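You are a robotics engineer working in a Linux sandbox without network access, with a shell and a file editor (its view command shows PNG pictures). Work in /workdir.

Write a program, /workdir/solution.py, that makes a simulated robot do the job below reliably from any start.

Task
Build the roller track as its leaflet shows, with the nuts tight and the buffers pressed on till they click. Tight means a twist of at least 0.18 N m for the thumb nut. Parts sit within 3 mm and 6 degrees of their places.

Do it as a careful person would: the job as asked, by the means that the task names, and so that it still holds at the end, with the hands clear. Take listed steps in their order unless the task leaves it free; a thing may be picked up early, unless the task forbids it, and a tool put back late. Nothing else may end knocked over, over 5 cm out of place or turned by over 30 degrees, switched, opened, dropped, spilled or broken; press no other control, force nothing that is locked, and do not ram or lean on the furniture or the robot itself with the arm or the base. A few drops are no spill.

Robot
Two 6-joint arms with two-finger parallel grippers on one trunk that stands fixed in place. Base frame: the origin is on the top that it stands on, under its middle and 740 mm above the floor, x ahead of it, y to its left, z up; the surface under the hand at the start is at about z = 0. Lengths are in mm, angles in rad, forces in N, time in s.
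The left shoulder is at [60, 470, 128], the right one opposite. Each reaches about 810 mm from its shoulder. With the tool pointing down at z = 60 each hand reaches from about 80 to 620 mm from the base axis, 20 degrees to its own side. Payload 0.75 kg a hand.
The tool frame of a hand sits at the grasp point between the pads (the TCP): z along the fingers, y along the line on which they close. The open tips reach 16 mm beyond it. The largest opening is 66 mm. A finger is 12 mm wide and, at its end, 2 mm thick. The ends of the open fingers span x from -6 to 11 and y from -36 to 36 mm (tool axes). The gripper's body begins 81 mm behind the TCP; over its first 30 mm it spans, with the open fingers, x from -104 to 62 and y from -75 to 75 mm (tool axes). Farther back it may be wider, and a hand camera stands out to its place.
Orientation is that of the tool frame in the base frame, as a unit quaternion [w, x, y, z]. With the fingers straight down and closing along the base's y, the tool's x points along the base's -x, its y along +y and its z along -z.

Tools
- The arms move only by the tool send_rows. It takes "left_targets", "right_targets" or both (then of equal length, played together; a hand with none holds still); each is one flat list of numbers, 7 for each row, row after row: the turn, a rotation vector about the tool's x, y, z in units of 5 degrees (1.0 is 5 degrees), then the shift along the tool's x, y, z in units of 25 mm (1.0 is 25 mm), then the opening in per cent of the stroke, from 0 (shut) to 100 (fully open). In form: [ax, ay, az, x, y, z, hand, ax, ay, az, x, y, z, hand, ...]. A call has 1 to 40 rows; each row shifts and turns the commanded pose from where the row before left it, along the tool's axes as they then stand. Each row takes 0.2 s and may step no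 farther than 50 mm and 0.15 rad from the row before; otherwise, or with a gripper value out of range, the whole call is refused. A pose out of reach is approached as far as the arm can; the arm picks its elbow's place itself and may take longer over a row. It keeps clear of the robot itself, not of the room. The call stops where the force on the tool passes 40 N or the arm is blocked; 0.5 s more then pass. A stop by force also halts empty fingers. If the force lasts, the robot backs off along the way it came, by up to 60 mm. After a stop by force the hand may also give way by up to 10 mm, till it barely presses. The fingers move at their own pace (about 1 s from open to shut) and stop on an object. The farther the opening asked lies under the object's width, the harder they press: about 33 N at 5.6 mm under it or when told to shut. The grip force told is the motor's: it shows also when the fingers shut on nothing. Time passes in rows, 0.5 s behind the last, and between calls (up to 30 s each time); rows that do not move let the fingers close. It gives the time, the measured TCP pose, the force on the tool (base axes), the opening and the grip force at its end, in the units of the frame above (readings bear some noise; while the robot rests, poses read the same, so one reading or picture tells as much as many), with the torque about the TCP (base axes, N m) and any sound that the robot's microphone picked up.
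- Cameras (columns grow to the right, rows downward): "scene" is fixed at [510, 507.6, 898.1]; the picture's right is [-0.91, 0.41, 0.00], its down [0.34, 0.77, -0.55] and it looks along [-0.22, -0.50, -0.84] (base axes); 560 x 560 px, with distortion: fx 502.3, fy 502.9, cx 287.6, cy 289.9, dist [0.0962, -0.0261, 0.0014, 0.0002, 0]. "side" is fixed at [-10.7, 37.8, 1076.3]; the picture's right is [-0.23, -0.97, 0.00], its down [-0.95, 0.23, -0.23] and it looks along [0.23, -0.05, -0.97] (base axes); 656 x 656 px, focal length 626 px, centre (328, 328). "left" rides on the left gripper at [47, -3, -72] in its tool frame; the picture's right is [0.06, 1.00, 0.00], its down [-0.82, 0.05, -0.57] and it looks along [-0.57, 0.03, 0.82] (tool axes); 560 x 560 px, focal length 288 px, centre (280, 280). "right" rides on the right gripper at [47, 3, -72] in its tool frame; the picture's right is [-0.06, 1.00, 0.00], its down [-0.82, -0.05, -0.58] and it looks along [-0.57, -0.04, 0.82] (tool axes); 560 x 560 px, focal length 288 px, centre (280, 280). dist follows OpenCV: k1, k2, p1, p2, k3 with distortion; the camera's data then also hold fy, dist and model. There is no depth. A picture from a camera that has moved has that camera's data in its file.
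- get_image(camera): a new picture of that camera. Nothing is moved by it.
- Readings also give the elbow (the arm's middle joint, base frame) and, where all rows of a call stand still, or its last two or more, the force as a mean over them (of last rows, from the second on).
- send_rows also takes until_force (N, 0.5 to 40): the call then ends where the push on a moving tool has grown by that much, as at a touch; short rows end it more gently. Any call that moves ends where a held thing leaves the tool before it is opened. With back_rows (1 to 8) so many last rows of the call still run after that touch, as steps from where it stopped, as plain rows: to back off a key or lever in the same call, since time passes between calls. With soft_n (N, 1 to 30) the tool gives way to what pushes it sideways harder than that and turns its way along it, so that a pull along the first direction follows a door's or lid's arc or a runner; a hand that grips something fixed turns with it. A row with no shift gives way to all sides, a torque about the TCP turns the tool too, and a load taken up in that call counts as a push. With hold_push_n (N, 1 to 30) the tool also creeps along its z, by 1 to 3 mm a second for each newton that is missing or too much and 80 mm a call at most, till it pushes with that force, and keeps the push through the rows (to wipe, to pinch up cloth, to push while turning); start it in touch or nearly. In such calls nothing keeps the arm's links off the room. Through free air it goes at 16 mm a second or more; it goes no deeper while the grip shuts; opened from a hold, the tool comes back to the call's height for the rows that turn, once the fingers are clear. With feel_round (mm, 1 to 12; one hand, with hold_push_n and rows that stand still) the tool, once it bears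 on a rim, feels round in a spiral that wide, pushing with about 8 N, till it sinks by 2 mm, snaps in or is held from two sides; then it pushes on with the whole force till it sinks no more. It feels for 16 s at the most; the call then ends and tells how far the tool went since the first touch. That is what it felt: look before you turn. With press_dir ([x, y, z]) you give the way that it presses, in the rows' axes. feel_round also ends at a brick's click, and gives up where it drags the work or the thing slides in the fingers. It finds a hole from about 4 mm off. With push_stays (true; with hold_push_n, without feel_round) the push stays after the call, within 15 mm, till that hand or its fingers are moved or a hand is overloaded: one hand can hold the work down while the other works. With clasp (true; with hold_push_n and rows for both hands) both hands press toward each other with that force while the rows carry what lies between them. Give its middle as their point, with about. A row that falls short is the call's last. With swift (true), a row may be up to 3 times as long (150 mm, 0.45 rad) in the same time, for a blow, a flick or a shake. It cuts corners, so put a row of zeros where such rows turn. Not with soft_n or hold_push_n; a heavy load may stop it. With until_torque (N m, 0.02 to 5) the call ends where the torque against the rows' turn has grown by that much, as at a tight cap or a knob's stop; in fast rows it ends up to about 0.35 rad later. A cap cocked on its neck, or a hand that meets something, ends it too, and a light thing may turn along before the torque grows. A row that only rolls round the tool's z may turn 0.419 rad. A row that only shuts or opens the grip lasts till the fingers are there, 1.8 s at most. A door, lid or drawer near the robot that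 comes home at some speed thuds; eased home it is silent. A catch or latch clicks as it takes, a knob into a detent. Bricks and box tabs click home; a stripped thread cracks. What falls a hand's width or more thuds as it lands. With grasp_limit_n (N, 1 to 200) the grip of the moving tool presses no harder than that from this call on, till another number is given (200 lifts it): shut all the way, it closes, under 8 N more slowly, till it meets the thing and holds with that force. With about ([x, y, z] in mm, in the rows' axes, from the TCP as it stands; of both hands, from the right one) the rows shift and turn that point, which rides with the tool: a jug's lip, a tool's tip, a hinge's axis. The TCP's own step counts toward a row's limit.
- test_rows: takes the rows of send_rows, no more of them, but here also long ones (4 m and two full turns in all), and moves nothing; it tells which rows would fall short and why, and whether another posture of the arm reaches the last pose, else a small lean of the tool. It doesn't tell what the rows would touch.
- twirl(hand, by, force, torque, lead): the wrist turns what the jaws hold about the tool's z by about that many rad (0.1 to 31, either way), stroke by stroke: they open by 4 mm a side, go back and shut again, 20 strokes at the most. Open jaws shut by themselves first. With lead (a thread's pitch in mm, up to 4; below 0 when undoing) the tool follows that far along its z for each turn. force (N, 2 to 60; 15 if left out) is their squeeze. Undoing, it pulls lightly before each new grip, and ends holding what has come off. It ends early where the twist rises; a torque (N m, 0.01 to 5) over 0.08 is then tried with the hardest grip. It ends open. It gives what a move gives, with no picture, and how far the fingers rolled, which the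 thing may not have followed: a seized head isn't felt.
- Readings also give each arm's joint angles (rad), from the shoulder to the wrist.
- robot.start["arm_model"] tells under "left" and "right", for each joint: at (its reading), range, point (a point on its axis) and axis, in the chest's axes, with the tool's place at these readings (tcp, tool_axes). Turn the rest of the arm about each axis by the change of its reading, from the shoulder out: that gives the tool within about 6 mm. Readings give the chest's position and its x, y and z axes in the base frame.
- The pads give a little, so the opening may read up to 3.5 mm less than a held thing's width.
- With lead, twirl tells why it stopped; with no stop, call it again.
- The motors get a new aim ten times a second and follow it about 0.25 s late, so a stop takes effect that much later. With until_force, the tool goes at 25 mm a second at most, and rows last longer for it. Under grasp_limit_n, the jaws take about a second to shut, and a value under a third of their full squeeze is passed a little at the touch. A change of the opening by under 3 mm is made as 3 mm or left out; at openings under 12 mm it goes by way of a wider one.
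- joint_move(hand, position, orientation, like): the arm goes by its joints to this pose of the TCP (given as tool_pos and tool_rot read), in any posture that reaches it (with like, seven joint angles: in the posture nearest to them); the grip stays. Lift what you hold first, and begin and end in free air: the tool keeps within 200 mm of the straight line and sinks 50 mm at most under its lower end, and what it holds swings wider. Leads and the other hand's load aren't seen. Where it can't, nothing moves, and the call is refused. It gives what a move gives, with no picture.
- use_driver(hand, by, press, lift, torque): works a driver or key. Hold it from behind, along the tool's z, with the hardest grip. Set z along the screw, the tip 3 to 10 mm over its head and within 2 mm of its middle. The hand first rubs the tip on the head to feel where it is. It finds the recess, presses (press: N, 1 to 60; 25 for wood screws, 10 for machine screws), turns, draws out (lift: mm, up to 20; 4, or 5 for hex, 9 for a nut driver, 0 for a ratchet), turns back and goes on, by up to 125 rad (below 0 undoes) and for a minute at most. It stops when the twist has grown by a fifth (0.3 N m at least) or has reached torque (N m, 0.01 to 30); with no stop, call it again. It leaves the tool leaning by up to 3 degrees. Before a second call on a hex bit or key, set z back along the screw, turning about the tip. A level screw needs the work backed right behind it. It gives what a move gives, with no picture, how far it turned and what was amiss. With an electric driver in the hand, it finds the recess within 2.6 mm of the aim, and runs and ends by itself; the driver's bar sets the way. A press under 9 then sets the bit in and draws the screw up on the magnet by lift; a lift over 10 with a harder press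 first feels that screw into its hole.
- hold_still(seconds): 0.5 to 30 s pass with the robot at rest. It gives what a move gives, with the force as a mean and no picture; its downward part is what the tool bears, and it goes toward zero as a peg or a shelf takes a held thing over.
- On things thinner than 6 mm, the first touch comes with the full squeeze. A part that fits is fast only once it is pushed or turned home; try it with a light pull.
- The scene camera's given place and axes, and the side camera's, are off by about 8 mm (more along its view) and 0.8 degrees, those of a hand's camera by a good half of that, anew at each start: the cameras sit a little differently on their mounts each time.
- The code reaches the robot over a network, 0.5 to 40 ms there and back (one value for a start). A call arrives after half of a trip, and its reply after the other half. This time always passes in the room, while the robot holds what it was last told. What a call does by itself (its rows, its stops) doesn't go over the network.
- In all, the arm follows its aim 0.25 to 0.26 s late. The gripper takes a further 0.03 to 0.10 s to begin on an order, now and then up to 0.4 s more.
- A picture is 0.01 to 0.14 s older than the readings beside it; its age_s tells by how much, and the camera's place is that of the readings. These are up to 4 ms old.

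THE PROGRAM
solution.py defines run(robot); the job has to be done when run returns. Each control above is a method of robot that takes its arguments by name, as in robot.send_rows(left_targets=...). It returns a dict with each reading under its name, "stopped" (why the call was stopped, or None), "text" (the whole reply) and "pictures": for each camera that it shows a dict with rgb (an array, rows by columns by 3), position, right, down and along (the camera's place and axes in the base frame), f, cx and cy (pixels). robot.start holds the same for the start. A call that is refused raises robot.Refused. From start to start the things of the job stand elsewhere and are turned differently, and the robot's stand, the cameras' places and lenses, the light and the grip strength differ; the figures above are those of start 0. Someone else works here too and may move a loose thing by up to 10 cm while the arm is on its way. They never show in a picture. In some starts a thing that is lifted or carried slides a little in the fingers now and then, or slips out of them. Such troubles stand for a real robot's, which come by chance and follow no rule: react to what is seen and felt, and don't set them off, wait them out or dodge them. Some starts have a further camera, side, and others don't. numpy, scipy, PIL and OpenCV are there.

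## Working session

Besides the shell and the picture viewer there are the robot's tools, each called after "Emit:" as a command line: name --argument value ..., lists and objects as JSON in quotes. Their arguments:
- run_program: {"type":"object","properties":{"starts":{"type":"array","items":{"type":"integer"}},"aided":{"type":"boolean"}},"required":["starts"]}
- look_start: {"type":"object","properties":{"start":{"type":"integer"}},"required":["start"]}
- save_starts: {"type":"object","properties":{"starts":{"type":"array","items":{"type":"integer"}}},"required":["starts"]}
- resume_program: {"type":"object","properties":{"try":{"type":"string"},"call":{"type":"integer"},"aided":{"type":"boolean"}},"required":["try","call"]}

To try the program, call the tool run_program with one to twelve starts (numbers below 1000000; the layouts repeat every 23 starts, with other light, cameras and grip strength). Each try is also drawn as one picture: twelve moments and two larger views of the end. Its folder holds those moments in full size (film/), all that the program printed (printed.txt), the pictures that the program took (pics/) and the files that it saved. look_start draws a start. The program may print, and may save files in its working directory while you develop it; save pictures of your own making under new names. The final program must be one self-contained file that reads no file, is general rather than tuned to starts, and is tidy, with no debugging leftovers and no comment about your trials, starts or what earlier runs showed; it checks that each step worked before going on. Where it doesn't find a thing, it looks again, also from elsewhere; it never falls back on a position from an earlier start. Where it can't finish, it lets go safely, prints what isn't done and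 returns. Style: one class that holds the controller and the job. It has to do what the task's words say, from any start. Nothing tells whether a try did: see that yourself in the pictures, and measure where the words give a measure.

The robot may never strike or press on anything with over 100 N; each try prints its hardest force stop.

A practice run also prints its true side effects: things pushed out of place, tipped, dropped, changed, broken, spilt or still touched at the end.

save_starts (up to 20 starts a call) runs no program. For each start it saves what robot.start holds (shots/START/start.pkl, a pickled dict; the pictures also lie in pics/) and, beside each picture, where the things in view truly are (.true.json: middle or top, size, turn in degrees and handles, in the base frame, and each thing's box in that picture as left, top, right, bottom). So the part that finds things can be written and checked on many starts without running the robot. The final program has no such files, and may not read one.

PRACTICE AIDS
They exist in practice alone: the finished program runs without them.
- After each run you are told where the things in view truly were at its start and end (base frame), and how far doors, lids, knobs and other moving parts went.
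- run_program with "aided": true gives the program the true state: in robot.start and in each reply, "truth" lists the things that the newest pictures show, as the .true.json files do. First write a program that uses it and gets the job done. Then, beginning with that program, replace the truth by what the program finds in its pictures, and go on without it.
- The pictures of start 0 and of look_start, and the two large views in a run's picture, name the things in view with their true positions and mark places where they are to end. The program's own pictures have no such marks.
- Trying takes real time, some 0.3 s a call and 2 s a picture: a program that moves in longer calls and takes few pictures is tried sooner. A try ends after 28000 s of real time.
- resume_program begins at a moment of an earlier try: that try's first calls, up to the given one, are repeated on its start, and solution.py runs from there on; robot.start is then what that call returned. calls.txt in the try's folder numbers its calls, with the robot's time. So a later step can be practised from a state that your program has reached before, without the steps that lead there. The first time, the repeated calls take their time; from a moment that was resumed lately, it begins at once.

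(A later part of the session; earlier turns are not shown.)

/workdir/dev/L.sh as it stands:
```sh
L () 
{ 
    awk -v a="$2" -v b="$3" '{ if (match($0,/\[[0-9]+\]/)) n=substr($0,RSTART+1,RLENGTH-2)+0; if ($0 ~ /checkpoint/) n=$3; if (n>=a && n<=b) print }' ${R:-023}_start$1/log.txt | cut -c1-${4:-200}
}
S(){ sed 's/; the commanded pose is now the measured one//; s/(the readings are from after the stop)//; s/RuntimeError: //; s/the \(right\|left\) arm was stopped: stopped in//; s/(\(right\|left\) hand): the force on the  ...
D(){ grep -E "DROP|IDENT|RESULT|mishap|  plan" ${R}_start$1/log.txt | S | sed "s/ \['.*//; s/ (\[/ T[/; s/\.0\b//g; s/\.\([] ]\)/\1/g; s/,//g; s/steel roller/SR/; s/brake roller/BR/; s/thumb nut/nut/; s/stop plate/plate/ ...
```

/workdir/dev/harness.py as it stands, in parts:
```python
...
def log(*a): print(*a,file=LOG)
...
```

Emit:
run_program --starts '[163,164,169,170,176]' --aided true

```text
start 163: the program ran to its end; ended at 3872 s after 1158 calls; force stops 0; side effects: none; picture: runs/030_start163/film.png
truly, at the start (base frame, mm): track frame middle [275.0, -65.0, 38.0], turned -84.0 degrees; steel roller middle [341.0, 239.0, 22.0], turned -2.0 degrees; steel roller middle [429.0, 236.0, 22.0], turned -2.0 degrees; brake roller middle [297.0, 241.0, 22.0], turned -2.0 degrees; steel roller middle [517.0, 233.0, 22.0], turned -2.0 degrees; steel roller middle [385.0, 238.0, 22.0], turned -2.0 degrees; brake roller middle [473.0, 235.0, 22.0], turned -2.0 degrees; guide rail middle [428.0, -70.0, 9.0], turned -91.0 degrees; guide rail middle [473.0, -78.0, 9.0], turned -91.0 degrees; stop plate middle [423.0, -337.0, 45.0], turned -89.0 degrees; route flag middle [426.0, -444.0, 66.0], turned -89.0 degrees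; rubber buffer middle [57.0, -118.0, 11.0], turned 32.0 degrees; thumb nut middle [336.0, -425.0, 9.0], turned 165.0 degrees; thumb nut middle [612.0, -387.0, 9.0], turned -89.0 degrees; rubber buffer middle [267.0, -286.0, 11.0], turned 77.0 degrees; thumb nut middle [525.0, -488.0, 9.0], turned 102.0 degrees
truly, at the end (base frame, mm): track frame middle [275.0, -65.0, 38.0], turned -84.0 degrees; steel roller middle [319.0, 215.0, 31.0], turned 45.0 degrees; steel roller middle [276.0, -59.0, 43.0], turned -84.0 degrees; brake roller middle [293.0, 242.0, 22.0], turned -2.0 degrees; steel roller middle [514.0, 234.0, 22.0], turned -2.0 degrees; steel roller middle [379.0, 224.0, 29.0], turned -151.0 degrees; brake roller middle [470.0, 235.0, 22.0], turned -2.0 degrees; guide rail middle [79.0, -220.0, 9.0], turned -120.0 degrees; guide rail middle [269.0, 32.0, 47.0], turned -112.0 degrees; stop plate middle [335.0, -263.0, 23.0], turned -174.0 degrees; route flag middle [421.0, -448.0, 66.0], turned -88.0 degrees; rubber buffer middle [57.0, -118.0, 11.0], turned 32.0 degrees; thumb nut middle [359.0, -120.0, 85.0], turned 13.0 degrees; thumb nut middle [117.0, 78.0, 13.0], turned -11.0 degrees; rubber buffer middle [320.0, -193.0, 52.0], turned 112.0 degrees; thumb nut middle [525.0, -488.0, 9.0], turned 102.0 degrees

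start 164: the program ran to its end; ended at 5386 s after 1429 calls; force stops 0; side effects: none; picture: runs/030_start164/film.png
truly, at the start (base frame, mm): track frame middle [292.0, -59.0, 38.0], turned -91.0 degrees; steel roller middle [245.0, 291.0, 22.0], turned -17.0 degrees; steel roller middle [329.0, 266.0, 22.0], turned -17.0 degrees; brake roller middle [202.0, 304.0, 22.0], turned -17.0 degrees; steel roller middle [413.0, 240.0, 22.0], turned -17.0 degrees; steel roller middle [287.0, 279.0, 22.0], turned -17.0 degrees; brake roller middle [371.0, 253.0, 22.0], turned -17.0 degrees; guide rail middle [414.0, -77.0, 9.0], turned -88.0 degrees; guide rail middle [480.0, -64.0, 9.0], turned -95.0 degrees; stop plate middle [469.0, -330.0, 45.0], turned -69.0 degrees; route flag middle [508.0, -430.0, 66.0], turned -69.0 degrees; rubber buffer middle [250.0, -463.0, 11.0], turned -42.0 degrees; thumb nut middle [372.0, -289.0, 9.0], turned -88.0 degrees; thumb nut middle [266.0, -382.0, 9.0], turned -165.0 degrees; rubber buffer middle [122.0, -136.0, 11.0], turned 21.0 degrees; thumb nut middle [164.0, -63.0, 9.0], turned 132.0 degrees
truly, at the end (base frame, mm):

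start 169: the program ran to its end; ended at 4569 s after 1279 calls; force stops 0; side effects: none; picture: runs/030_start169/film.png
truly, at the start (base frame, mm): track frame middle [280.0, -93.0, 38.0], turned -90.0 degrees; steel roller middle [235.0, 238.0, 22.0], turned 27.0 degrees; steel roller middle [313.0, 278.0, 22.0], turned 27.0 degrees; brake roller middle [195.0, 218.0, 22.0], turned 27.0 degrees; steel roller middle [391.0, 318.0, 22.0], turned 27.0 degrees; steel roller middle [274.0, 258.0, 22.0], turned 27.0 degrees; brake roller middle [352.0, 298.0, 22.0], turned 27.0 degrees; guide rail middle [410.0, -27.0, 9.0], turned -91.0 degrees; guide rail middle [461.0, -65.0, 9.0], turned -92.0 degrees; stop plate middle [412.0, -426.0, 45.0], turned -99.0 degrees; route flag middle [395.0, -532.0, 66.0], turned -99.0 degrees; rubber buffer middle [188.0, -377.0, 11.0], turned -147.0 degrees; thumb nut middle [97.0, -67.0, 9.0], turned 53.0 degrees; thumb nut middle [157.0, -76.0, 9.0], turned 26.0 degrees; rubber buffer middle [320.0, -339.0, 11.0], turned -127.0 degrees; thumb nut middle [109.0, -135.0, 9.0], turned 117.0 degrees
truly, at the end (base frame, mm):

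start 170: the simulator could not run this start; take another

start 176: the program ran to its end; ended at 3802 s after 1219 calls; force stops 0; side effects: none; picture: runs/030_start176/film.png
truly, at the start (base frame, mm): track frame middle [187.0, -130.0, 38.0], turned -81.0 degrees; steel roller middle [186.0, 196.0, 22.0], turned -9.0 degrees; steel roller middle [273.0, 182.0, 22.0], turned -9.0 degrees; brake roller middle [142.0, 203.0, 22.0], turned -9.0 degrees; steel roller middle [359.0, 168.0, 22.0], turned -9.0 degrees; steel roller middle [229.0, 189.0, 22.0], turned -9.0 degrees; brake roller middle [316.0, 175.0, 22.0], turned -9.0 degrees; guide rail middle [408.0, -123.0, 9.0], turned 80.0 degrees; guide rail middle [475.0, -171.0, 9.0], turned -90.0 degrees; stop plate middle [364.0, -468.0, 45.0], turned -89.0 degrees; route flag middle [365.0, -575.0, 66.0], turned -89.0 degrees; rubber buffer middle [182.0, -569.0, 11.0], turned -93.0 degrees; thumb nut middle [206.0, -400.0, 9.0], turned -144.0 degrees; thumb nut middle [547.0, -399.0, 9.0], turned -158.0 degrees; rubber buffer middle [448.0, -490.0, 11.0], turned -99.0 degrees; thumb nut middle [433.0, -386.0, 9.0], turned -138.0 degrees
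truly, at the end (base frame, mm):
```

```bash
cd /workdir/runs; ls -d 030*; cat >> ../dev/L.sh <<'E'
D(){ grep -E "DROP|IDENT|RESULT|mishap|  plan" ${R}_start$1/log.txt | S | sed "s/ \['.*//; s/ (\[/ T[/; s/\.0\b//g; s/\.\([] ]\)/\1/g; s/,//g; s/steel roller/SR/; s/brake roller/BR/; s/thumb nut/nut/; s/stop plate/plate/; s/ to its place//; s/!! mishap/!/; s/IDENT/I/; s/cost //" | tr -s ' ' | awk '/ None None/{n++;next} {if(n)printf("(%d none) ",n);n=0;print}' | cut -c1-${2:-100}; }
E
. ../dev/L.sh; R=030; for s in 163 164 169 176; do echo $s $(grep RESULT 030_start$s/log.txt | awk '{print $2, ($0 ~ /ok$/ ? "ok" : ($0 ~ /found/ ? "NOTFOUND" : "FAIL"))}' | tr '\n' ';'); done; D 163 | head -60
```

```text
030_start163
030_start164
030_start169
030_start170
030_start176
163 steel FAIL;steel ok;brake FAIL;buffer ok;stop FAIL;rail FAIL;rail NOTFOUND;thumb ok;thumb FAIL;thumb FAIL;thumb FAIL;flag FAIL;
164 steel ok;steel ok;brake FAIL;buffer FAIL;stop FAIL;rail FAIL;rail FAIL;thumb FAIL;thumb FAIL;thumb FAIL;thumb FAIL;flag FAIL;
169 steel FAIL;steel FAIL;brake ok;buffer ok;stop ok;rail FAIL;rail FAIL;thumb ok;thumb FAIL;thumb FAIL;thumb FAIL;flag FAIL;
176 steel ok;steel ok;brake FAIL;buffer ok;stop FAIL;rail FAIL;rail ok;thumb ok;thumb FAIL;thumb FAIL;thumb FAIL;flag FAIL;
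 plan SR at [343 239 22] left 1.5 tilt 0 direct
 DROP [104] SR row 6 from [346 120 111]
 ! [104] dropped
 [114] I SR 0.90/60 [325 214 31] up [ 0.2 0.9 -0.5] T[323 214 31] 92)
 ! [114] no way to bring the SR
 [122] I SR 0.91/60 [325 214 30] up [ 0.2 0.9 -0.5] T[323 214 31] 92)
 ! [122] no way to bring the SR
 [130] I SR 0.91/60 [325 214 30] up [ 0.2 0.9 -0.5] T[323 214 31] 92)
 ! [130] no way to bring the SR
 [138] I SR 0.91/60 [325 214 30] up [ 0.2 0.9 -0.5] T[323 214 31] 92)
 ! [138] no way to bring the SR
 [146] I SR 0.91/61 [326 214 31] up [ 0.2 0.9 -0.5] T[323 214 31] 92)
 ! [146] no way to bring the SR
 [154] I SR 0.92/60 [325 214 31] up [ 0.2 0.9 -0.5] T[323 214 31] 92)
 ! [154] no way to bring the SR
 [162] I SR 0.91/60 [325 214 30] up [ 0.2 0.9 -0.5] T[323 214 31] 92)
 ! [162] no way to bring the SR
 [170] I SR 0.91/60 [325 214 31] up [ 0.2 0.9 -0.5] T[323 214 31] 92)
 ! [170] no way to bring the SR
 [178] I SR 0.91/60 [325 214 30] up [ 0.2 0.9 -0.5] T[323 214 31] 92)
 ! [178] no way to bring the SR
 [186] I SR 0.89/59 [325 214 30] up [ 0.2 0.9 -0.5] T[323 214 31] 92)
 ! [186] no way to bring the SR
 [194] I SR 0.90/59 [325 214 31] up [ 0.2 0.9 -0.5] T[323 214 31] 92)
 ! [194] no way to bring the SR
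 [202] I SR 0.92/61 [325 214 30] up [ 0.2 0.9 -0.5] T[323 214 31] 92)
 ! [202] no way to bring the SR
 [210] I SR 0.91/60 [325 214 30] up [ 0.2 0.9 -0.5] T[323 214 31] 92)
 ! [210] no way to bring the SR
 RESULT SR FAILED a steel roller couldn't be fitted
 plan SR at [387 237 22] left 1.1 tilt 0 direct
 DROP [221] SR row 7 from [361 131 121]
 ! [221] dropped
 [231] I SR 0.93/60 [325 214 31] up [-0.2 0.8 0.6] T[323 214 31] 92)
 plan SR at [325 214 31] left 3.6 tilt 12 direct
 ! [236] the fingers can't get round the SR
 plan SR at [431 236 22] left 1 tilt 0 direct
 ! [244] the fingers can't get round the SR
 plan SR at [432 235 21] left 1.2 tilt 0 direct
 DROP [259] SR row 6 from [395 149 113]
 ! [259] dropped
 [269] I SR 0.90/76 [421 227 29] up [-0.2 0.9 0.4] T[419 228 29] 29)
 plan SR at [421 227 29] left 0.8 tilt 12 direct
 RESULT SR ok
 ! [304] no way to bring the BR
 [314] I BR 0.77/88 [295 242 22] up [-0 0 1] T[293 241 22] 2)
 ! [314] no way to bring the BR
 [322] I BR 0.75/88 [296 242 22] up [-0 0 1] T[293 241 22] 2)
 ! [322] no way to bring the BR
 [330] I BR 0.79/88 [296 241 22] up [-0 0 1] T[293 241 22] 2)
 ! [330] no way to bring the BR
 [338] I BR 0.77/88 [295 241 21] up [-0 0 1] T[293 241 22] 2)
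 ! [338] no way to bring the BR
 [346] I BR 0.76/88 [295 242 22] up [-0 -0 1] T[293 241 22] 2)
 ! [346] no way to bring the BR
 [354] I BR 0.78/88 [295 242 21] up [-0 0 1] T[293 241 22] 2)
 ! [354] no way to bring the BR
 [362] I BR 0.78/88 [295 241 21] up [-0 -0 1] T[293 241 22] 2)
 ! [362] no way to bring the BR
 [370] I BR 0.78/88 [295 241 21] up [-0 0 1] T[293 241 22] 2)
```

```bash
cd /workdir; ls dev dev/src runs | tail -120 | tr '\n' ' '; wc -l dev/src/*; cat dev/L.sh; cat dev/drill.py
```

```text
t56.py t57.py t6.py t60.py t61.py t62.py t63.py t64.py t65.py t66.py t67.py t7.py t8.py t9.py track.py truthlib.py util.py vis.py wrapper.py zoom.py  dev/src: 1_geometry.py 2_shapes.py 3_vision.py 4_motion.py 5_finding.py 6_planning.py 7_job.py 9_end.py  runs: 003_start1 004_start0 005_start0 005_start10 005_start5 006_start0 007_start1 008_start1 008_start10 008_start5 009_start15 009_start7 010_start15 010_start7 011_start7 012_start7 013_start7 014_start7 015_start7 016_start7 017_start7 018_start7 019_start7 020_start7 021_start23 021_start26 021_start28 021_start34 021_start35 021_start37 021_start39 021_start42 021_start44 021_start45 023_start46 023_start49 023_start51 023_start56 023_start57 023_start58 023_start61 023_start62 023_start63 023_start68 024_start11 025_start49 026_start70 026_start72 026_start74 026_start78 026_start79 026_start80 026_start81 026_start84 026_start85 026_start86 027_start100 027_start102 027_start104 027_start105 027_start106 027_start109 027_start110 027_start92 027_start94 027_start96 027_start98 027_start99 028_start117 028_start119 028_start121 028_start122 028_start128 028_start129 028_start133 028_start134 028_start135 028_start136 029_start140 029_start141 029_start146 029_start147 029_start153 030_start163 030_start164 030_start169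 030_start170 030_start176    197 dev/src/1_geometry.py
   291 dev/src/2_shapes.py
   288 dev/src/3_vision.py
   250 dev/src/4_motion.py
   322 dev/src/5_finding.py
   122 dev/src/6_planning.py
   420 dev/src/7_job.py
     4 dev/src/9_end.py
  1894 total
L () 
{ 
    awk -v a="$2" -v b="$3" '{ if (match($0,/\[[0-9]+\]/)) n=substr($0,RSTART+1,RLENGTH-2)+0; if ($0 ~ /checkpoint/) n=$3; if (n>=a && n<=b) print }' ${R:-023}_start$1/log.txt | cut -c1-${4:-200}
}
S(){ sed 's/; the commanded pose is now the measured one//; s/(the readings are from after the stop)//; s/RuntimeError: //; s/the \(right\|left\) arm was stopped: stopped in//; s/(\(right\|left\) hand): the force on the tool passed its limit//; s/ real=.*cpu=[0-9]*//; s/.mount:[0-9]*., //'; }
D(){ grep -E "DROP|IDENT|RESULT|mishap|  plan" ${R}_start$1/log.txt | S | sed "s/ \['.*//; s/ (\[/ T[/; s/\.0\b//g; s/\.\([] ]\)/\1/g; s/,//g; s/steel roller/SR/; s/brake roller/BR/; s/thumb nut/nut/; s/stop plate/plate/; s/ to its place//; s/!! mishap/!/; s/IDENT/I/; s/cost //" | tr -s ' ' | awk '/ None None/{n++;next} {if(n)printf("(%d none) ",n);n=0;print}' | cut -c1-${2:-100}; }
import random
class Drill(Dev):
    drop=None
    def send(s,hand,aims,gap=None,rest=0,**o):
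        aims=list(aims);load=s.arms[hand].load
        if s.drop is not None and load and len(aims)>2:
            if s.drop>len(aims)-2: s.drop=max(0,s.drop-len(aims))
            else:
                k,s.drop=s.drop,None;call=s.call
                def cut(control,**a):
                    r=np.reshape(a[hand+'_targets'],(-1,7));r[k:,6]=(s.arms[hand].span+8)/.66;a[hand+'_targets']=r.ravel().tolist();return call(control,**a)
                s.call=cut
                try: super().send(hand,aims[:k+3])
                finally: del s.call
                super().send(hand,[],0,rest=1);s.dropped=True;log(f'  DROP {s._n()} {load.name} row {k} from',s.place(load)[:3,3].round())
                raise RuntimeError('dropped')
        return super().send(hand,aims,gap,rest,**o)
    def state(s):
        d=super().state();d.pop('call',None);return d
    def collect(s):
        s.prepare();rnd=random.Random(int(s.frame[0,3]*1000))
        for name in ('thumb nut','flag','stop plate','rail','buffer','brake roller','steel roller'):
            for part,seat in zip([p for p in s.parts if p.name==name],STEPS[name]):
                try:
                    s.drop=rnd.randint(2,15);s.dropped=False
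                    plan=s.plan(part,seat);s.pick(part,plan.stance)
                    s.travel(part.hand,shift(Z*part.kind.lift)@s.stance(part.hand,part,s.spot_pose(plan.spot),part.grip).tool)
                    s.drop=0;s.move(part.hand,shift(Z*5)@s.tool(part.hand),step=1)
                except s.mishaps: s.recover(part)
                s.drop=None
                if s.dropped:
                    last=s.place(part)[:2,3]
                    for v in s.glances([(last,0),(last,50)]): log(f'  FALLEN {v.n} {name} {[i for i,p in enumerate(s.parts) if p is part][0]}')
    def exercise(s,todo):
        s.prepare();rnd=random.Random(int(s.frame[0,3]*1000));s.quota=0
        for name,count,drops in todo:
            for seat in STEPS[name][:count]:
                s.quota,s.rnd=drops,rnd
                try: s.mount(name,seat);log('  RESULT',name,'ok')
                except Exception as e:
                    log('  RESULT',name,'FAILED',e);s.drop=None
                    for a in s.arms.values():
                        if a.load: s.put_aside(a.load)
                    s.parts=[p for p in s.parts if not p.lost]
                    for p in s.parts: p.mishaps*=10
    def pick(s,part,stance):
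        s.drop=None
        if getattr(s,'quota',0) and stance.grip[2,2]<-.75 or getattr(s,'quota',0) and part.name=='buffer':
            s.drop=s.rnd.randint(7,16)+part.kind.lift//16
            try: super().pick(part,stance)
            except s.mishaps: s.drop=None;raise
            s.quota-=1
        else: super().pick(part,stance)
    def screw_on(s,part,spot): return True
```

```bash
cd /workdir/dev; cat src/6_planning.py
```

```text
    # ---- planning

    def spot_pose(self, spot):
        return spot.pose if spot.seat is None else self.frame @ spot.seat

    def stance(self, hand, part, pose, grip):
        """The best tool pose for holding a part by a grip at a pose, with its cost; None if there is none."""
        kind, options, best = part.kind, [], None
        plumb = part.name == "thumb nut" and pose[2, 3] > 70
        cants = RAIL_CANTS if part.name == "rail" and part.hand is None and pose[2, 3] < 20 else (0,)
        for same, cant in itertools.product(kind.alike, cants):
            tool = pose @ turn(X * cant * DEG) @ same @ inv(grip)
            lean = np.arccos(max(-tool[2, 2], -1) * 0.999999)
            if lean < (5 if plumb else 62) * DEG and self.room(hand, tool) > 0.02:
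                room = min(self.room(hand, each) for each in (tool, shift(Z * kind.lift) @ tool, tool @ STANDOFF))
                if room > 0.02:
                    failed = sum(offset(tool, other.tool) < 12 for other in self.failures if other.hand == hand)
                    joints = self.posture(hand, tool)
                    rolled, folded = plumb * max(SIDE[hand] * joints[5] + 0.5, 0), max(joints[2] - 2.5, 0)
                    options.append(((lean / 0.6) ** 2 + 0.08 / room + 1.5 * failed + 0.4 * rolled + 8 * folded
                                    + abs(cant) / 12, tool))
        clearance = options and self.gauge(hand, breadth(part, grip) + kind.play, without=(part,), berth=-np.inf)
        for cost, tool in sorted(options, key=FIRST):
            if best and cost > best.cost - 0.2:
                break
            spare = clearance(self.posture(hand, tool))
            if spare > 0.5:
                spare = min(spare, *(clearance(self.posture(hand, each)) - extra for each, extra in (
                    (tool @ shift(Z * -15), 0), (tool @ STANDOFF, 3), (shift(Z * kind.lift) @ tool, 2))))
            if spare > 0.5 and (best is None or cost + 2 / spare < best.cost):
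                best = Record(hand=hand, grip=grip, tool=tool, cost=cost + 2 / spare)
        return best

    def choices(self, part):
        """All grips on a part, each under its hand, its number and its cost."""
        return {(hand, number, cost): grip for hand in SIDE for number, (grip, cost) in enumerate(grips(part.name))}

    def stances(self, part, pose, choices):
        """For those of the choices of hand and grip that serve at a pose, the stance."""
        found = {key: self.stance(key[0], part, pose, grip) for key, grip in choices.items()}
        return {key: stance for key, stance in found.items() if stance}

    def best_stance(self, part, pose):
        found = self.stances(part, pose, self.choices(part))
        if not found:
            raise RuntimeError(f"the {part.name} can't be reached")
        return min(found.values(), key=lambda stance: stance.cost)

    def free_spots(self, part, count=8):
        """Roomy places on the table, those that both arms reach first."""
        points = grid(range(90, 460, 15), range(-330, 200, 15), [15])
        free = np.min([distance(shape, apply(inv(pose), points)) for shape, pose in self.things(part)], 0)
        reach = cdist(points, list(SHOULDER.values())).max(1)
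        merit, spots = np.minimum(free, 70) - 0.5 * (reach - 560).clip(0), []
        for point in points[free > 30][np.argsort(-merit[free > 30])]:
            if len(spots) < count and all(norm(point - other) > 50 for other in spots):
                spots.append(point)
        return [point * (1, 1, 0) for point in spots]

    def stopovers(self, part, takers):
        """Places where a part can change hands or grips: a free slot, a spot on the table, or in the air."""
        if "roller" in part.name:
            taken = [self.place(other)[:3, 3] for other in self.parts]
            return [Record(seat=slot, air=False) for slot in SLOTS
                    if norm(taken - (self.frame @ slot)[:3, 3], axis=1).min() > 25]
        if part.name in HOLDERS:
            return [Record(seat=None, pose=shift(x, y, 190) @ ACROSS, air=True)
                    for x, y in ((300, 0), (360, 0), (300, -80))]
        lying, height = part.kind.rests[0][:2]
        poses = [shift(point + Z * height) @ turn(Z * (self.heading(hand, point) + 180) * DEG) @ lying
                 for point in self.free_spots(part) for hand in takers]
        if part.hand:
            poses += [part.pose] + [shift(Z * 6) @ pose for pose in poses]
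        return [Record(seat=None, pose=pose, air=False) for pose in poses
                if pose[2, 3] < 30 and self.fits_there(part.kind, pose)]

    def turnovers(self, part):
        """Places where a part that has fallen over gets halfway up: a flag in the air, a nut on its side, and a rail
        on an edge, from where it tips onto its face."""
        if part.name == "flag":
            return [Record(seat=None, pose=shift(x, 0, 190) @ turn(X * tilt * DEG), air=True)
                    for x, tilt in grid((300, 360), (45, -45))]
        halfway = {"thumb nut": [(90, 13)], "rail": [(36, 16), (36, 21)]}.get(part.name, [])
        poses = (shift(point + Z * height) @ spin @ turn(X * tilt * DEG)
                 for tilt, height in halfway for point in self.free_spots(part, 16) for spin in spins(Z, 12))
        return (Record(seat=None, pose=pose, air=False) for pose in poses if self.fits_there(part.kind, pose, part, 8))

    def relays(self, part, spot, starts, ends):
        """The plans that bring a part to a stopover by one of some stances, and on from there by one of others."""
        there = self.stances(part, self.spot_pose(spot), {key: each.grip for key, each in {**starts, **ends}.items()})
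        for first, second in itertools.product(starts.keys() & there.keys(), ends.keys() & there.keys()):
            giver, taker = there[first], there[second]
            if not spot.air or giver.hand != taker.hand and 3 < apart(*(
                    self.body(one.hand, self.posture(one.hand, one.tool), breadth(part, one.grip) + part.kind.play)
                    for one in (giver, taker))):
                yield Record(stance=starts[first], spot=spot, giver=giver, taker=taker, cost=STOPOVER + sum(
                    each.cost for each in (starts[first], giver, taker, ends[second])) + first[2] + second[2])

    def plan(self, part, seat):
        """How to take a part (stance), where to bring it next (spot) and, in the air, who takes it there (taker)."""
        choices = self.choices(part)
        if part.hand:
            starts = {(part.hand, -1, 0): Record(hand=part.hand, grip=part.grip, cost=0)}
            choices[part.hand, -1, 0] = part.grip
        else:
            starts = self.stances(part, self.place(part), choices)
        ends = self.stances(part, self.frame @ seat, choices)
        plans = [Record(stance=starts[key], spot=Record(seat=seat, air=False),
                        cost=starts[key].cost + end.cost + key[2]) for key, end in ends.items() if key in starts]
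        if starts and ends:
            least = min(start.cost for start in starts.values()) + min(end.cost for end in ends.values()) + STOPOVER
            for spot in self.stopovers(part, {end.hand for end in ends.values()}):
                if not any(plan.cost < least + (plan.spot.seat is not seat) * 2.5 for plan in plans):
                    plans += self.relays(part, spot, starts, ends)
            from_top = {key: Record(grip=grip, cost=0) for key, grip in choices.items() if grip[2, 2] < -0.6}
            for spot in itertools.takewhile(lambda _: not plans, () if plans else self.turnovers(part)):
                plans += self.relays(part, spot, starts, from_top)
        if not plans:
            part.lost = part.hand is None
            raise RuntimeError(f"no way to bring the {part.name} to its place")
        return min(plans, key=lambda plan: plan.cost)
```

```bash
cd /workdir/dev; cat src/7_job.py src/9_end.py
```

```text
    # ---- measuring up close

    def sense_frame(self, view):
        """Measure the frame anew in a view, so that a nudge or an error of the arm doesn't count."""
        guess, others = inv(view.pose) @ upright(self.frame), self.blockers(view, loose=True)
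        for moved, enough in ((1.5, 20), (12, 50)):
            doubt = (spread([moved, moved, 0.1, 2e-4, 2e-4, moved / 150], np.eye(4))
                     + spread([0.6] * 3 + [0.003] * 3, inv(guess)))
            fit = locate(view, self.assembly(), guess, doubt, others, tries=int(450 * moved))
            if fit.score > 0.61 and fit.count >= enough:
                self.frame = view.pose @ fit.pose
                return fit
            if fit.count < 20 and moved < 5:
                return fit
        self.frame_lost = True
        raise RuntimeError("the frame isn't where it was")

    def sense_part(self, view, part, tilt=0.005):
        """Measure a part anew where it lies."""
        pose, swing = self.place(part), np.clip(2.5 / part.kind.shape.high.max(), 0.015, 0.06)
        if part.name == "thumb nut" and abs(pose[2, 2]) > 0.95:
            swing = 1e-3
        fit = self.fit_part(view, part.name, pose, [2, 2, 1, tilt, tilt, swing], part, part.doubt)
        if not fit.good:
            part.lost = True
            raise RuntimeError(f"the {part.name} isn't where it was")
        self.put(part, fit.pose)
        self.weigh(part, [fit])

    def sense_grip(self, view, part):
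        """Measure how a part sits in the fingers. They squash a rubber buffer till its pin fills it."""
        gap = self.reading[part.hand + "_grip_width"]
        squash = np.interp(gap, (17, 19, 19.6), (0.88, 0.91, 1.015)) if part.name == "buffer" else 1
        seen = inv(view.pose) @ self.tool(part.hand) @ np.diag([1, squash, 1, 1])
        doubt = spread([1.2, 0.2, 1.2, 0.004, 0.025, 0.004], inv(part.grip) @ shift(PAD))
        fit = relocate(view, part.kind.shape, seen @ part.grip, doubt, self.blockers(view, part))
        if fit.score > 0.55 and fit.count > 15:
            part.grip = inv(seen) @ fit.pose
        return fit

    def post_witness(self, hand, part, pose):
        """Bring the free hand to where it sees the face of a flat part, of which the holding hand sees the edge."""
        heading = self.heading(hand, pose[:3, 3])
        slant = (np.arctan2(*pose[1::-1, 1]) / DEG - heading + 90) % 180 - 90
        with contextlib.suppress(*self.mishaps):
            yaw, above = heading + slant - np.clip(slant, -25, 25), apply(pose, Z * (part.kind.shape.high[2] + 40))
            self.travel(hand, self.vantage(hand, above, yaw, -28, 0, 140), STROKE)

    def witnesses(self, hand, part):
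        """Whether a hand's camera is near a flat part and before its face."""
        eye = (inv(self.place(part)) @ self.tool(hand) @ self.arms[hand].camera)[:3, 3]
        return part.name in HOLDERS and norm(eye) < min(340, 3 * abs(eye[1]))

    def sense_face(self, part):
        """Measure a grip with the free hand's camera, against the frame as the holding hand has seen it."""
        view, frame = self.look(OTHER[part.hand]), self.frame
        self.sense_frame(view)
        view.pose, self.frame = frame @ inv(self.frame) @ view.pose, frame
        self.sense_grip(view, part)

    # ---- handling

    def holding(self, hand, part):
        """Whether the fingers' gap is the part's width, less what the pads and a rubber buffer give."""
        give = 7.5 if part.name == "buffer" else 4
        return -give < self.reading[hand + "_grip_width"] - self.arms[hand].span < 2

    def check_hold(self, part):
        if not self.holding(part.hand, part):
            raise RuntimeError(f"the {part.name} slipped out")

    def grasp(self, part, stance):
        """Close the fingers on a part, after a look at it from two distances."""
        hand, arm, self.attempt = stance.hand, self.arms[stance.hand], stance
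        hold, arm.span = inv(self.place(part)) @ stance.tool, breadth(part, stance.grip)
        self.travel(hand, stance.tool @ STANDOFF, arm.span + part.kind.play)
        for back, within in ((22, 1.2), (0, 0.8)):
            self.sense_part(self.look(hand), part)
            if offset(stance.tool, part.pose @ hold) > 8:
                self.attempt = None
                raise RuntimeError(f"the {part.name} lies differently than planned for")
            miss = self.settle(hand, part.pose @ hold @ shift(Z * -back), within=within)
        if norm(miss) > 4:
            raise RuntimeError(f"the fingers can't get round the {part.name}")
        slip = untwist(inv(self.tool(hand) @ shift(PAD)) @ part.pose @ hold @ shift(PAD))
        self.send(hand, [], 0, rest=1, grasp_limit_n=HARD_GRIP)
        if not self.holding(hand, part):
            self.send(hand, [], arm.span + part.kind.play, rest=1)
            raise RuntimeError(f"the fingers missed the {part.name}")
        part.hand, part.doubt, arm.load = hand, 0., part
        part.grip = shift(PAD) @ twist(slip * (1, 0, 1, 0, 1, 0)) @ inv(shift(PAD)) @ stance.grip

    def release(self, hand, kind):
        """Open the fingers and draw them back."""
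        self.arms[hand].load = None
        self.ease(hand)
        self.send(hand, [], self.arms[hand].span + kind.play, rest=1)
        self.move(hand, self.tool(hand) @ STANDOFF, step=12)

    def pick(self, part, stance):
        self.park(OTHER[stance.hand])
        self.grasp(part, stance)
        self.move(stance.hand, shift(Z * part.kind.lift) @ self.tool(stance.hand), step=8)
        self.check_hold(part)

    def hand_over(self, part, plan):
        giver, self.attempt = part.hand, plan.giver
        self.travel(giver, plan.giver.tool)
        self.check_hold(part)
        self.sense_grip(self.look(giver), part)
        self.put(part, self.place(part))
        try:
            self.grasp(part, self.taker(part, plan))
        finally:
            part.hand, part.lost = part.hand or giver, False
        self.release(giver, part.kind)
        self.park(giver)

    def taker(self, part, plan):
        return Record(hand=plan.taker.hand, grip=plan.taker.grip,
                      tool=part.pose @ inv(plan.giver.tool @ plan.giver.grip) @ plan.taker.tool)

    def aim_at(self, part, spot, height, aside=(0, 0)):
        """The tool pose that holds a part so high over a spot, and the part's foot in the tool's axes."""
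        goal, now = self.spot_pose(spot), self.place(part)
        same = min(part.kind.alike, key=lambda same: offset(goal @ same, now))
        tool = shift(Z * height + goal[:3, :2] @ aside) @ goal @ same @ inv(part.grip)
        return tool, apply(inv(goal @ same @ inv(part.grip)), goal[:3, 3] + Z * part.kind.shape.low[2])

    def height(self, part, spot):
        """How far a part is above a spot; for a long one, at its higher end."""
        pose, length = self.place(part), part.kind.shape.high[0]
        return pose[2, 3] - self.spot_pose(spot)[2, 3] + (length > 50) * 0.7 * length * abs(pose[2, 0])

    def sense_held(self, part, spot):
        """Measure a held part, and the frame if that is where it is to go."""
        self.check_hold(part)
        view, before = self.look(part.hand), (self.frame, part.grip)
        self.sense_grip(view, part)
        if spot.seat is not None:
            self.sense_frame(view)
            if self.witnesses(OTHER[part.hand], part):
                self.sense_face(part)
        if offset(before[0], self.frame) > 8 or offset(before[1], part.grip) > 8:
            self.attempt = None
            raise RuntimeError(f"the {part.name} or the frame has shifted")

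    def set_in(self, part, spot):
        """Bring a held part over its spot, line it up by sight and lower it; where it catches, try a little aside."""
        hand, kind = part.hand, part.kind
        stance = self.attempt = self.stance(hand, part, self.spot_pose(spot), part.grip)
        if stance is None:
            raise RuntimeError(f"the {part.name} can't be set down as it is held")
        self.park(OTHER[hand])
        self.travel(hand, shift(Z * kind.lift) @ stance.tool)
        if spot.seat is None:
            self.sense_held(part, spot)
            self.settle(hand, *self.aim_at(part, spot, 6), within=2)
            return
        if part.name in HOLDERS:
            self.post_witness(OTHER[hand], part, self.spot_pose(spot))
        span = 0.8 * kind.shape.high[0]
        for aside in NUDGES:
            if part.name == "rail":
                peeks = (self.aim_at(part, spot, kind.lift, (0, y))[0] for y in (-25, 25))     # it hides its studs
                self.move(hand, max(peeks, key=lambda peek: self.room(hand, peek)))
            for above, within in ((8, 1.2), (3, 0.5)):
                self.sense_held(part, spot)
                self.settle(hand, *self.aim_at(part, spot, kind.depth + above, aside), within, span)
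            for step in (15, 4):
                goal = max(self.height(part, spot) - step, kind.depth - 7, kind.loose - 2)
                self.move(hand, *self.aim_at(part, spot, goal, aside))
                self.sense_held(part, spot)
                if self.entered(part, spot):
                    return
            self.move(hand, *self.aim_at(part, spot, kind.depth + 12))
        if part.name == "buffer":
            part.grip, part.pose, part.evidence = part.grip @ END_OVER, part.pose @ END_OVER, 1.
        raise RuntimeError(f"the {part.name} won't go in")

    def entered(self, part, spot):
        """Whether a part has begun to go into its place. A nut sinks hardly at all, but its stud's tip centres it."""
        height, depth = self.height(part, spot), part.kind.depth
        if part.name == "thumb nut":
            return height < depth + 0.5 and norm((self.place(part) - self.spot_pose(spot))[:2, 3]) < 1.4
        return height < depth - 4

    def lower(self, part, spot, height):
        """Lower a held part by short steps till it is down to a height or catches. Tells whether it got there."""
        stalls = 0
        while stalls < 2 and self.height(part, spot) > height + 0.6:
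            before = self.place(part)[2, 3] - self.spot_pose(spot)[2, 3]
            self.move(part.hand, *self.aim_at(part, spot, max(before - 6, height - 1.5)), step=8)
            stalls += self.place(part)[2, 3] - self.spot_pose(spot)[2, 3] > before - 1
        return self.height(part, spot) < height + 3.5

    def push_home(self, part, spot):
        """Lower a part till it rests, and make a buffer or a nut fast. Tells whether that worked."""
        if spot.seat is None:
            return self.lower(part, spot, 0)
        if part.kind.loose:
            self.lower(part, spot, part.kind.loose - 0.5)
            return self.press_on(part, spot) if part.name == "buffer" else self.screw_on(part, spot)
        for _ in range(3):
            if self.lower(part, spot, 0):
                break
            self.feel(part.hand)
            self.sense_held(part, spot)
        return True

    def press_on(self, part, spot):
        """Press harder and harder till the click is heard."""
        hand = part.hand
        for depth in range(3, 30, 3):
            if self.clicked or self.reading[hand + "_contact_force"][2] > 33:
                break
            self.move(hand, *self.aim_at(part, spot, -depth), step=3)
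        return self.clicked

    def roll_room(self, hand, part):
        """Between which angles the last joint can roll a hand that is on a nut, counted clockwise."""
        joints = self.posture(hand, shift(Z * 10) @ self.tool(hand))
        clearance = self.gauge(hand, part.kind.width + part.kind.play, without=(part,))
        ends = [SIDE[hand] * joints[5]] * 2
        for end, step in enumerate((-0.1, 0.1)):
            while (ends[end] + step) * np.sign(step) < 2.85:
                joints[5] = SIDE[hand] * (ends[end] + step)
                if clearance(joints) < 4 or self.room(hand, self.tool(hand, joints)) < 0:
                    break
                ends[end] += step
        return ends

    def screw_on(self, part, spot):
        """Run a nut down stroke by stroke with a light grip, then tighten it. Tells whether it is tight."""
        hand, kind, seated, turned = part.hand, part.kind, False, 0
        first, last = self.roll_room(hand, part)
        if last - first < 1.2:
            raise RuntimeError("there is no room to turn the nut")
        stroke = 4 / max(norm(part.grip[:2, 3]), 0.1)       # a nut that is held off the axis swings round
        self.ease(hand)
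        self.move(hand, shift(Z * -1.5) @ self.tool(hand))
        while turned < (85 if self.height(part, spot) < kind.loose - 1 else 25):
            height, stroke = self.height(part, spot), min(stroke, last - SIDE[hand] * self.joints(hand)[5])
            if not (seated and height < 2.5):
                self.send(hand, [], 0, rest=1, grasp_limit_n=RUNNING_GRIP)
                seated = self.roll(hand, stroke, 0.4 if height > 2.5 else 0.2, until_torque=0.11)
            elif self.tighten(hand):
                return True
            else:
                seated = False
            self.put(part, shift(Z * (height - 0.5)) @ self.spot_pose(spot))
            if not self.holding(hand, part):
                raise RuntimeError("the fingers slid off the nut")
            self.arms[hand].load = None
            self.send(hand, [], kind.width + kind.play, rest=1)
            self.roll(hand, first - SIDE[hand] * self.joints(hand)[5])
            self.centre_on(hand, part)
            turned, stroke = turned + max(stroke, 1), last - first
        return False

    def centre_on(self, hand, part):
        """Look at a nut between the open fingers, and bring the tool's axis onto its own."""
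        view, before = self.look(hand), self.place(part)
        self.sense_frame(view)
        self.sense_part(view, part)
        if norm((part.pose - before)[:2, 3]) > 6:
            raise RuntimeError("the nut or the frame has shifted")
        goal = shift(part.pose[:3, 3] + Z) @ facing(upright(self.tool(hand) @ NUT_HOLD)) @ inv(NUT_HOLD)
        self.settle(hand, goal, NUT_HOLD[:3, 3], within=0.8, span=1)

    def tighten(self, hand):
        """Grip hard and turn by a hair at a time till the wrist's twist is enough. Tells whether it was."""
        self.send(hand, [], 0, rest=1, grasp_limit_n=HARD_GRIP)
        twists, turned = [0, 0], 0
        while turned < 1.05 and sum(each > TIGHT - 0.04 for each in twists) < 6:
            step = 0.035 if twists[-1] < 0.15 else 0.015
            self.roll(hand, step, rest=2)
            twists.append(-forward(hand, self.joints(hand))[:3, 2] @ self.reading[hand + "_wrist_torque"])
            turned += step
            if min(twists[-2:]) > TIGHT:
                return True
        return sorted(twists)[-3] > TIGHT - 0.04

    def leave(self, part, spot, last):
        """Push a part home, let go of it and look where it has ended. One that clicked or is tight is home."""
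        hand, fast = part.hand, False
        try:
            fast = self.push_home(part, spot)
        finally:
            sink = self.place(part)[2, 3] - self.spot_pose(spot)[2, 3] if self.height(part, spot) < 4 else 0
            self.put(part, shift(Z * -sink) @ self.place(part))
            if last and part.kind.loose and (fast or self.clicked and part.name == "buffer"):
                part.seat, part.done = spot.seat, True
            self.release(hand, part.kind)
        witnessed = last and self.witnesses(OTHER[hand], part)
        view = self.look(OTHER[hand] if witnessed else hand)
        if spot.seat is not None:
            self.sense_frame(view)
        if not part.done:
            self.sense_part(view, part, 0.02 if witnessed else 0.005)
            if last and not (fast and self.sits(part, spot.seat, part.kind.leeway, part.kind.leeway)):
                raise RuntimeError(f"the {part.name} isn't home")
        if last:
            part.seat, part.done = spot.seat, True

    def sits(self, part, seat, above, aside):
        """Whether a part stands straight in a seat, no more than so far above its place and beside it."""
        miss, pose = (inv(self.frame @ seat) @ self.place(part)), self.place(part)
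        tilt = abs(pose[2, 0]) if "roller" in part.name else norm(miss[2, :2])
        return norm(miss[:2, 3]) < aside and -aside < miss[2, 3] < above and tilt < 2 * aside * DEG

    # ---- the steps

    def recover(self, part):
        """After a mishap, see what the hands still hold and get the empty ones clear."""
        if self.attempt:
            self.failures.append(self.attempt)
        part.mishaps, self.attempt = part.mishaps + 1, None
        if part.hand and not self.holding(part.hand, part):
            self.arms[part.hand].load, part.lost = None, True
            self.put(part, self.place(part))
        for hand, arm in self.arms.items():
            if arm.load is None and self.tool(hand)[2, 3] < 130:
                with contextlib.suppress(*self.mishaps):
                    self.move(hand, self.tool(hand) @ shift(Z * -35), step=10)

    def advance(self, part, seat):
        """Bring a part to its seat, or to a stop on the way there."""
        kind = part.kind
        if self.frame_lost or part.lost:
            self.search_frame()
        if part.lost:
            self.search(part)
        if part.hand is None and (self.sits(part, seat, kind.depth, 6) if kind.loose
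                                  else part.mishaps % 3 and self.sits(part, seat, kind.depth - 1, kind.leeway)):
            stance = self.best_stance(part, self.place(part))
            self.park(OTHER[stance.hand])
            self.grasp(part, stance)
            if part.name in HOLDERS:
                self.post_witness(OTHER[stance.hand], part, self.frame @ seat)
            return self.leave(part, Record(seat=seat), True)
        if part.name == "buffer" and part.hand is None:
            self.find_hole(part)
        plan, self.clicked = self.plan(part, seat), False
        if part.hand is None:
            self.pick(part, plan.stance)
        if plan.spot.air:
            return self.hand_over(part, plan)
        self.set_in(part, plan.spot)
        return self.leave(part, plan.spot, plan.spot.seat is seat)

    def choose(self, name, seat):
        """The part for a seat: one that is in a hand, lost or at the seat already, or else the nearest."""
        def rank(part):
            away = norm((self.place(part) - self.frame @ seat)[:, 3])
            return part.hand is None, not part.lost, away > 30, part.mishaps // 2, away

        if all(part.done for part in self.parts if part.name == name):
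            self.parts.append(new_part(name, shift(*LOOKOUTS.mean(0), 0)))
            self.parts[-1].lost, self.parts[-1].holder = True, None
        return min((part for part in self.parts if part.name == name and not part.done), key=rank)

    def mount(self, name, seat):
        """Fill a seat with a part of this name, trying anew after each mishap."""
        for _ in range(14):
            part = self.choose(name, seat)
            try:
                self.advance(part, seat)
                self.attempt, part.mishaps = None, 0
            except self.mishaps as mishap:
                print(f"trying again: {mishap}")
                self.recover(part)
            if part.done:
                return
        raise RuntimeError(f"a {name} couldn't be fitted")

    def prepare(self):
        for hand in ("right", "left"):
            self.park(hand)
            self.find_mount(hand)
        views = self.calibrate() or self.calibrate()
        if views is None:
            raise RuntimeError("the arms can't be calibrated")
        self.survey(views)

    def put_aside(self, part):
        """Lay a held part down on a free patch of the table, or let it go as low over one as the hand gets."""
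        lowest = sorted(part.kind.rests + part.kind.falls, key=lambda rest: rest[1])[:2]
        for above, (lying, height, *_), point, spin in itertools.product(
                (0, 8, 25), lowest, self.free_spots(part), spins(Z, 8)):
            spot = Record(seat=None, pose=shift(point + Z * (height + above)) @ spin @ lying)
            if not part.hand:
                return
            if self.fits_there(part.kind, spot.pose) and self.stance(part.hand, part, spot.pose, part.grip):
                with contextlib.suppress(*self.mishaps):
                    self.set_in(part, spot)
                    self.leave(part, spot, False)

    def finish(self):
        """Let go of everything, raise the hands and tell what is left to do."""
        for hand, arm in self.arms.items():
            if arm.load:
                self.put_aside(arm.load)
            with contextlib.suppress(*self.mishaps):
                self.park(hand)
        for name, kind in KINDS.items():
            missing = kind.count - sum(part.done for part in self.parts if part.name == name)
            if missing:
                print(f"not done: {missing} x {name}")

    def build(self):
        try:
            self.prepare()
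            for name, seats in STEPS.items():
                for seat in sorted(seats, key=lambda seat: (self.frame @ seat)[1, 3]):
                    self.mount(name, seat)
        except Exception as trouble:
            print(f"giving up: {trouble}")
        self.finish()


def run(robot):
    TrackBuilder(robot).build()
```

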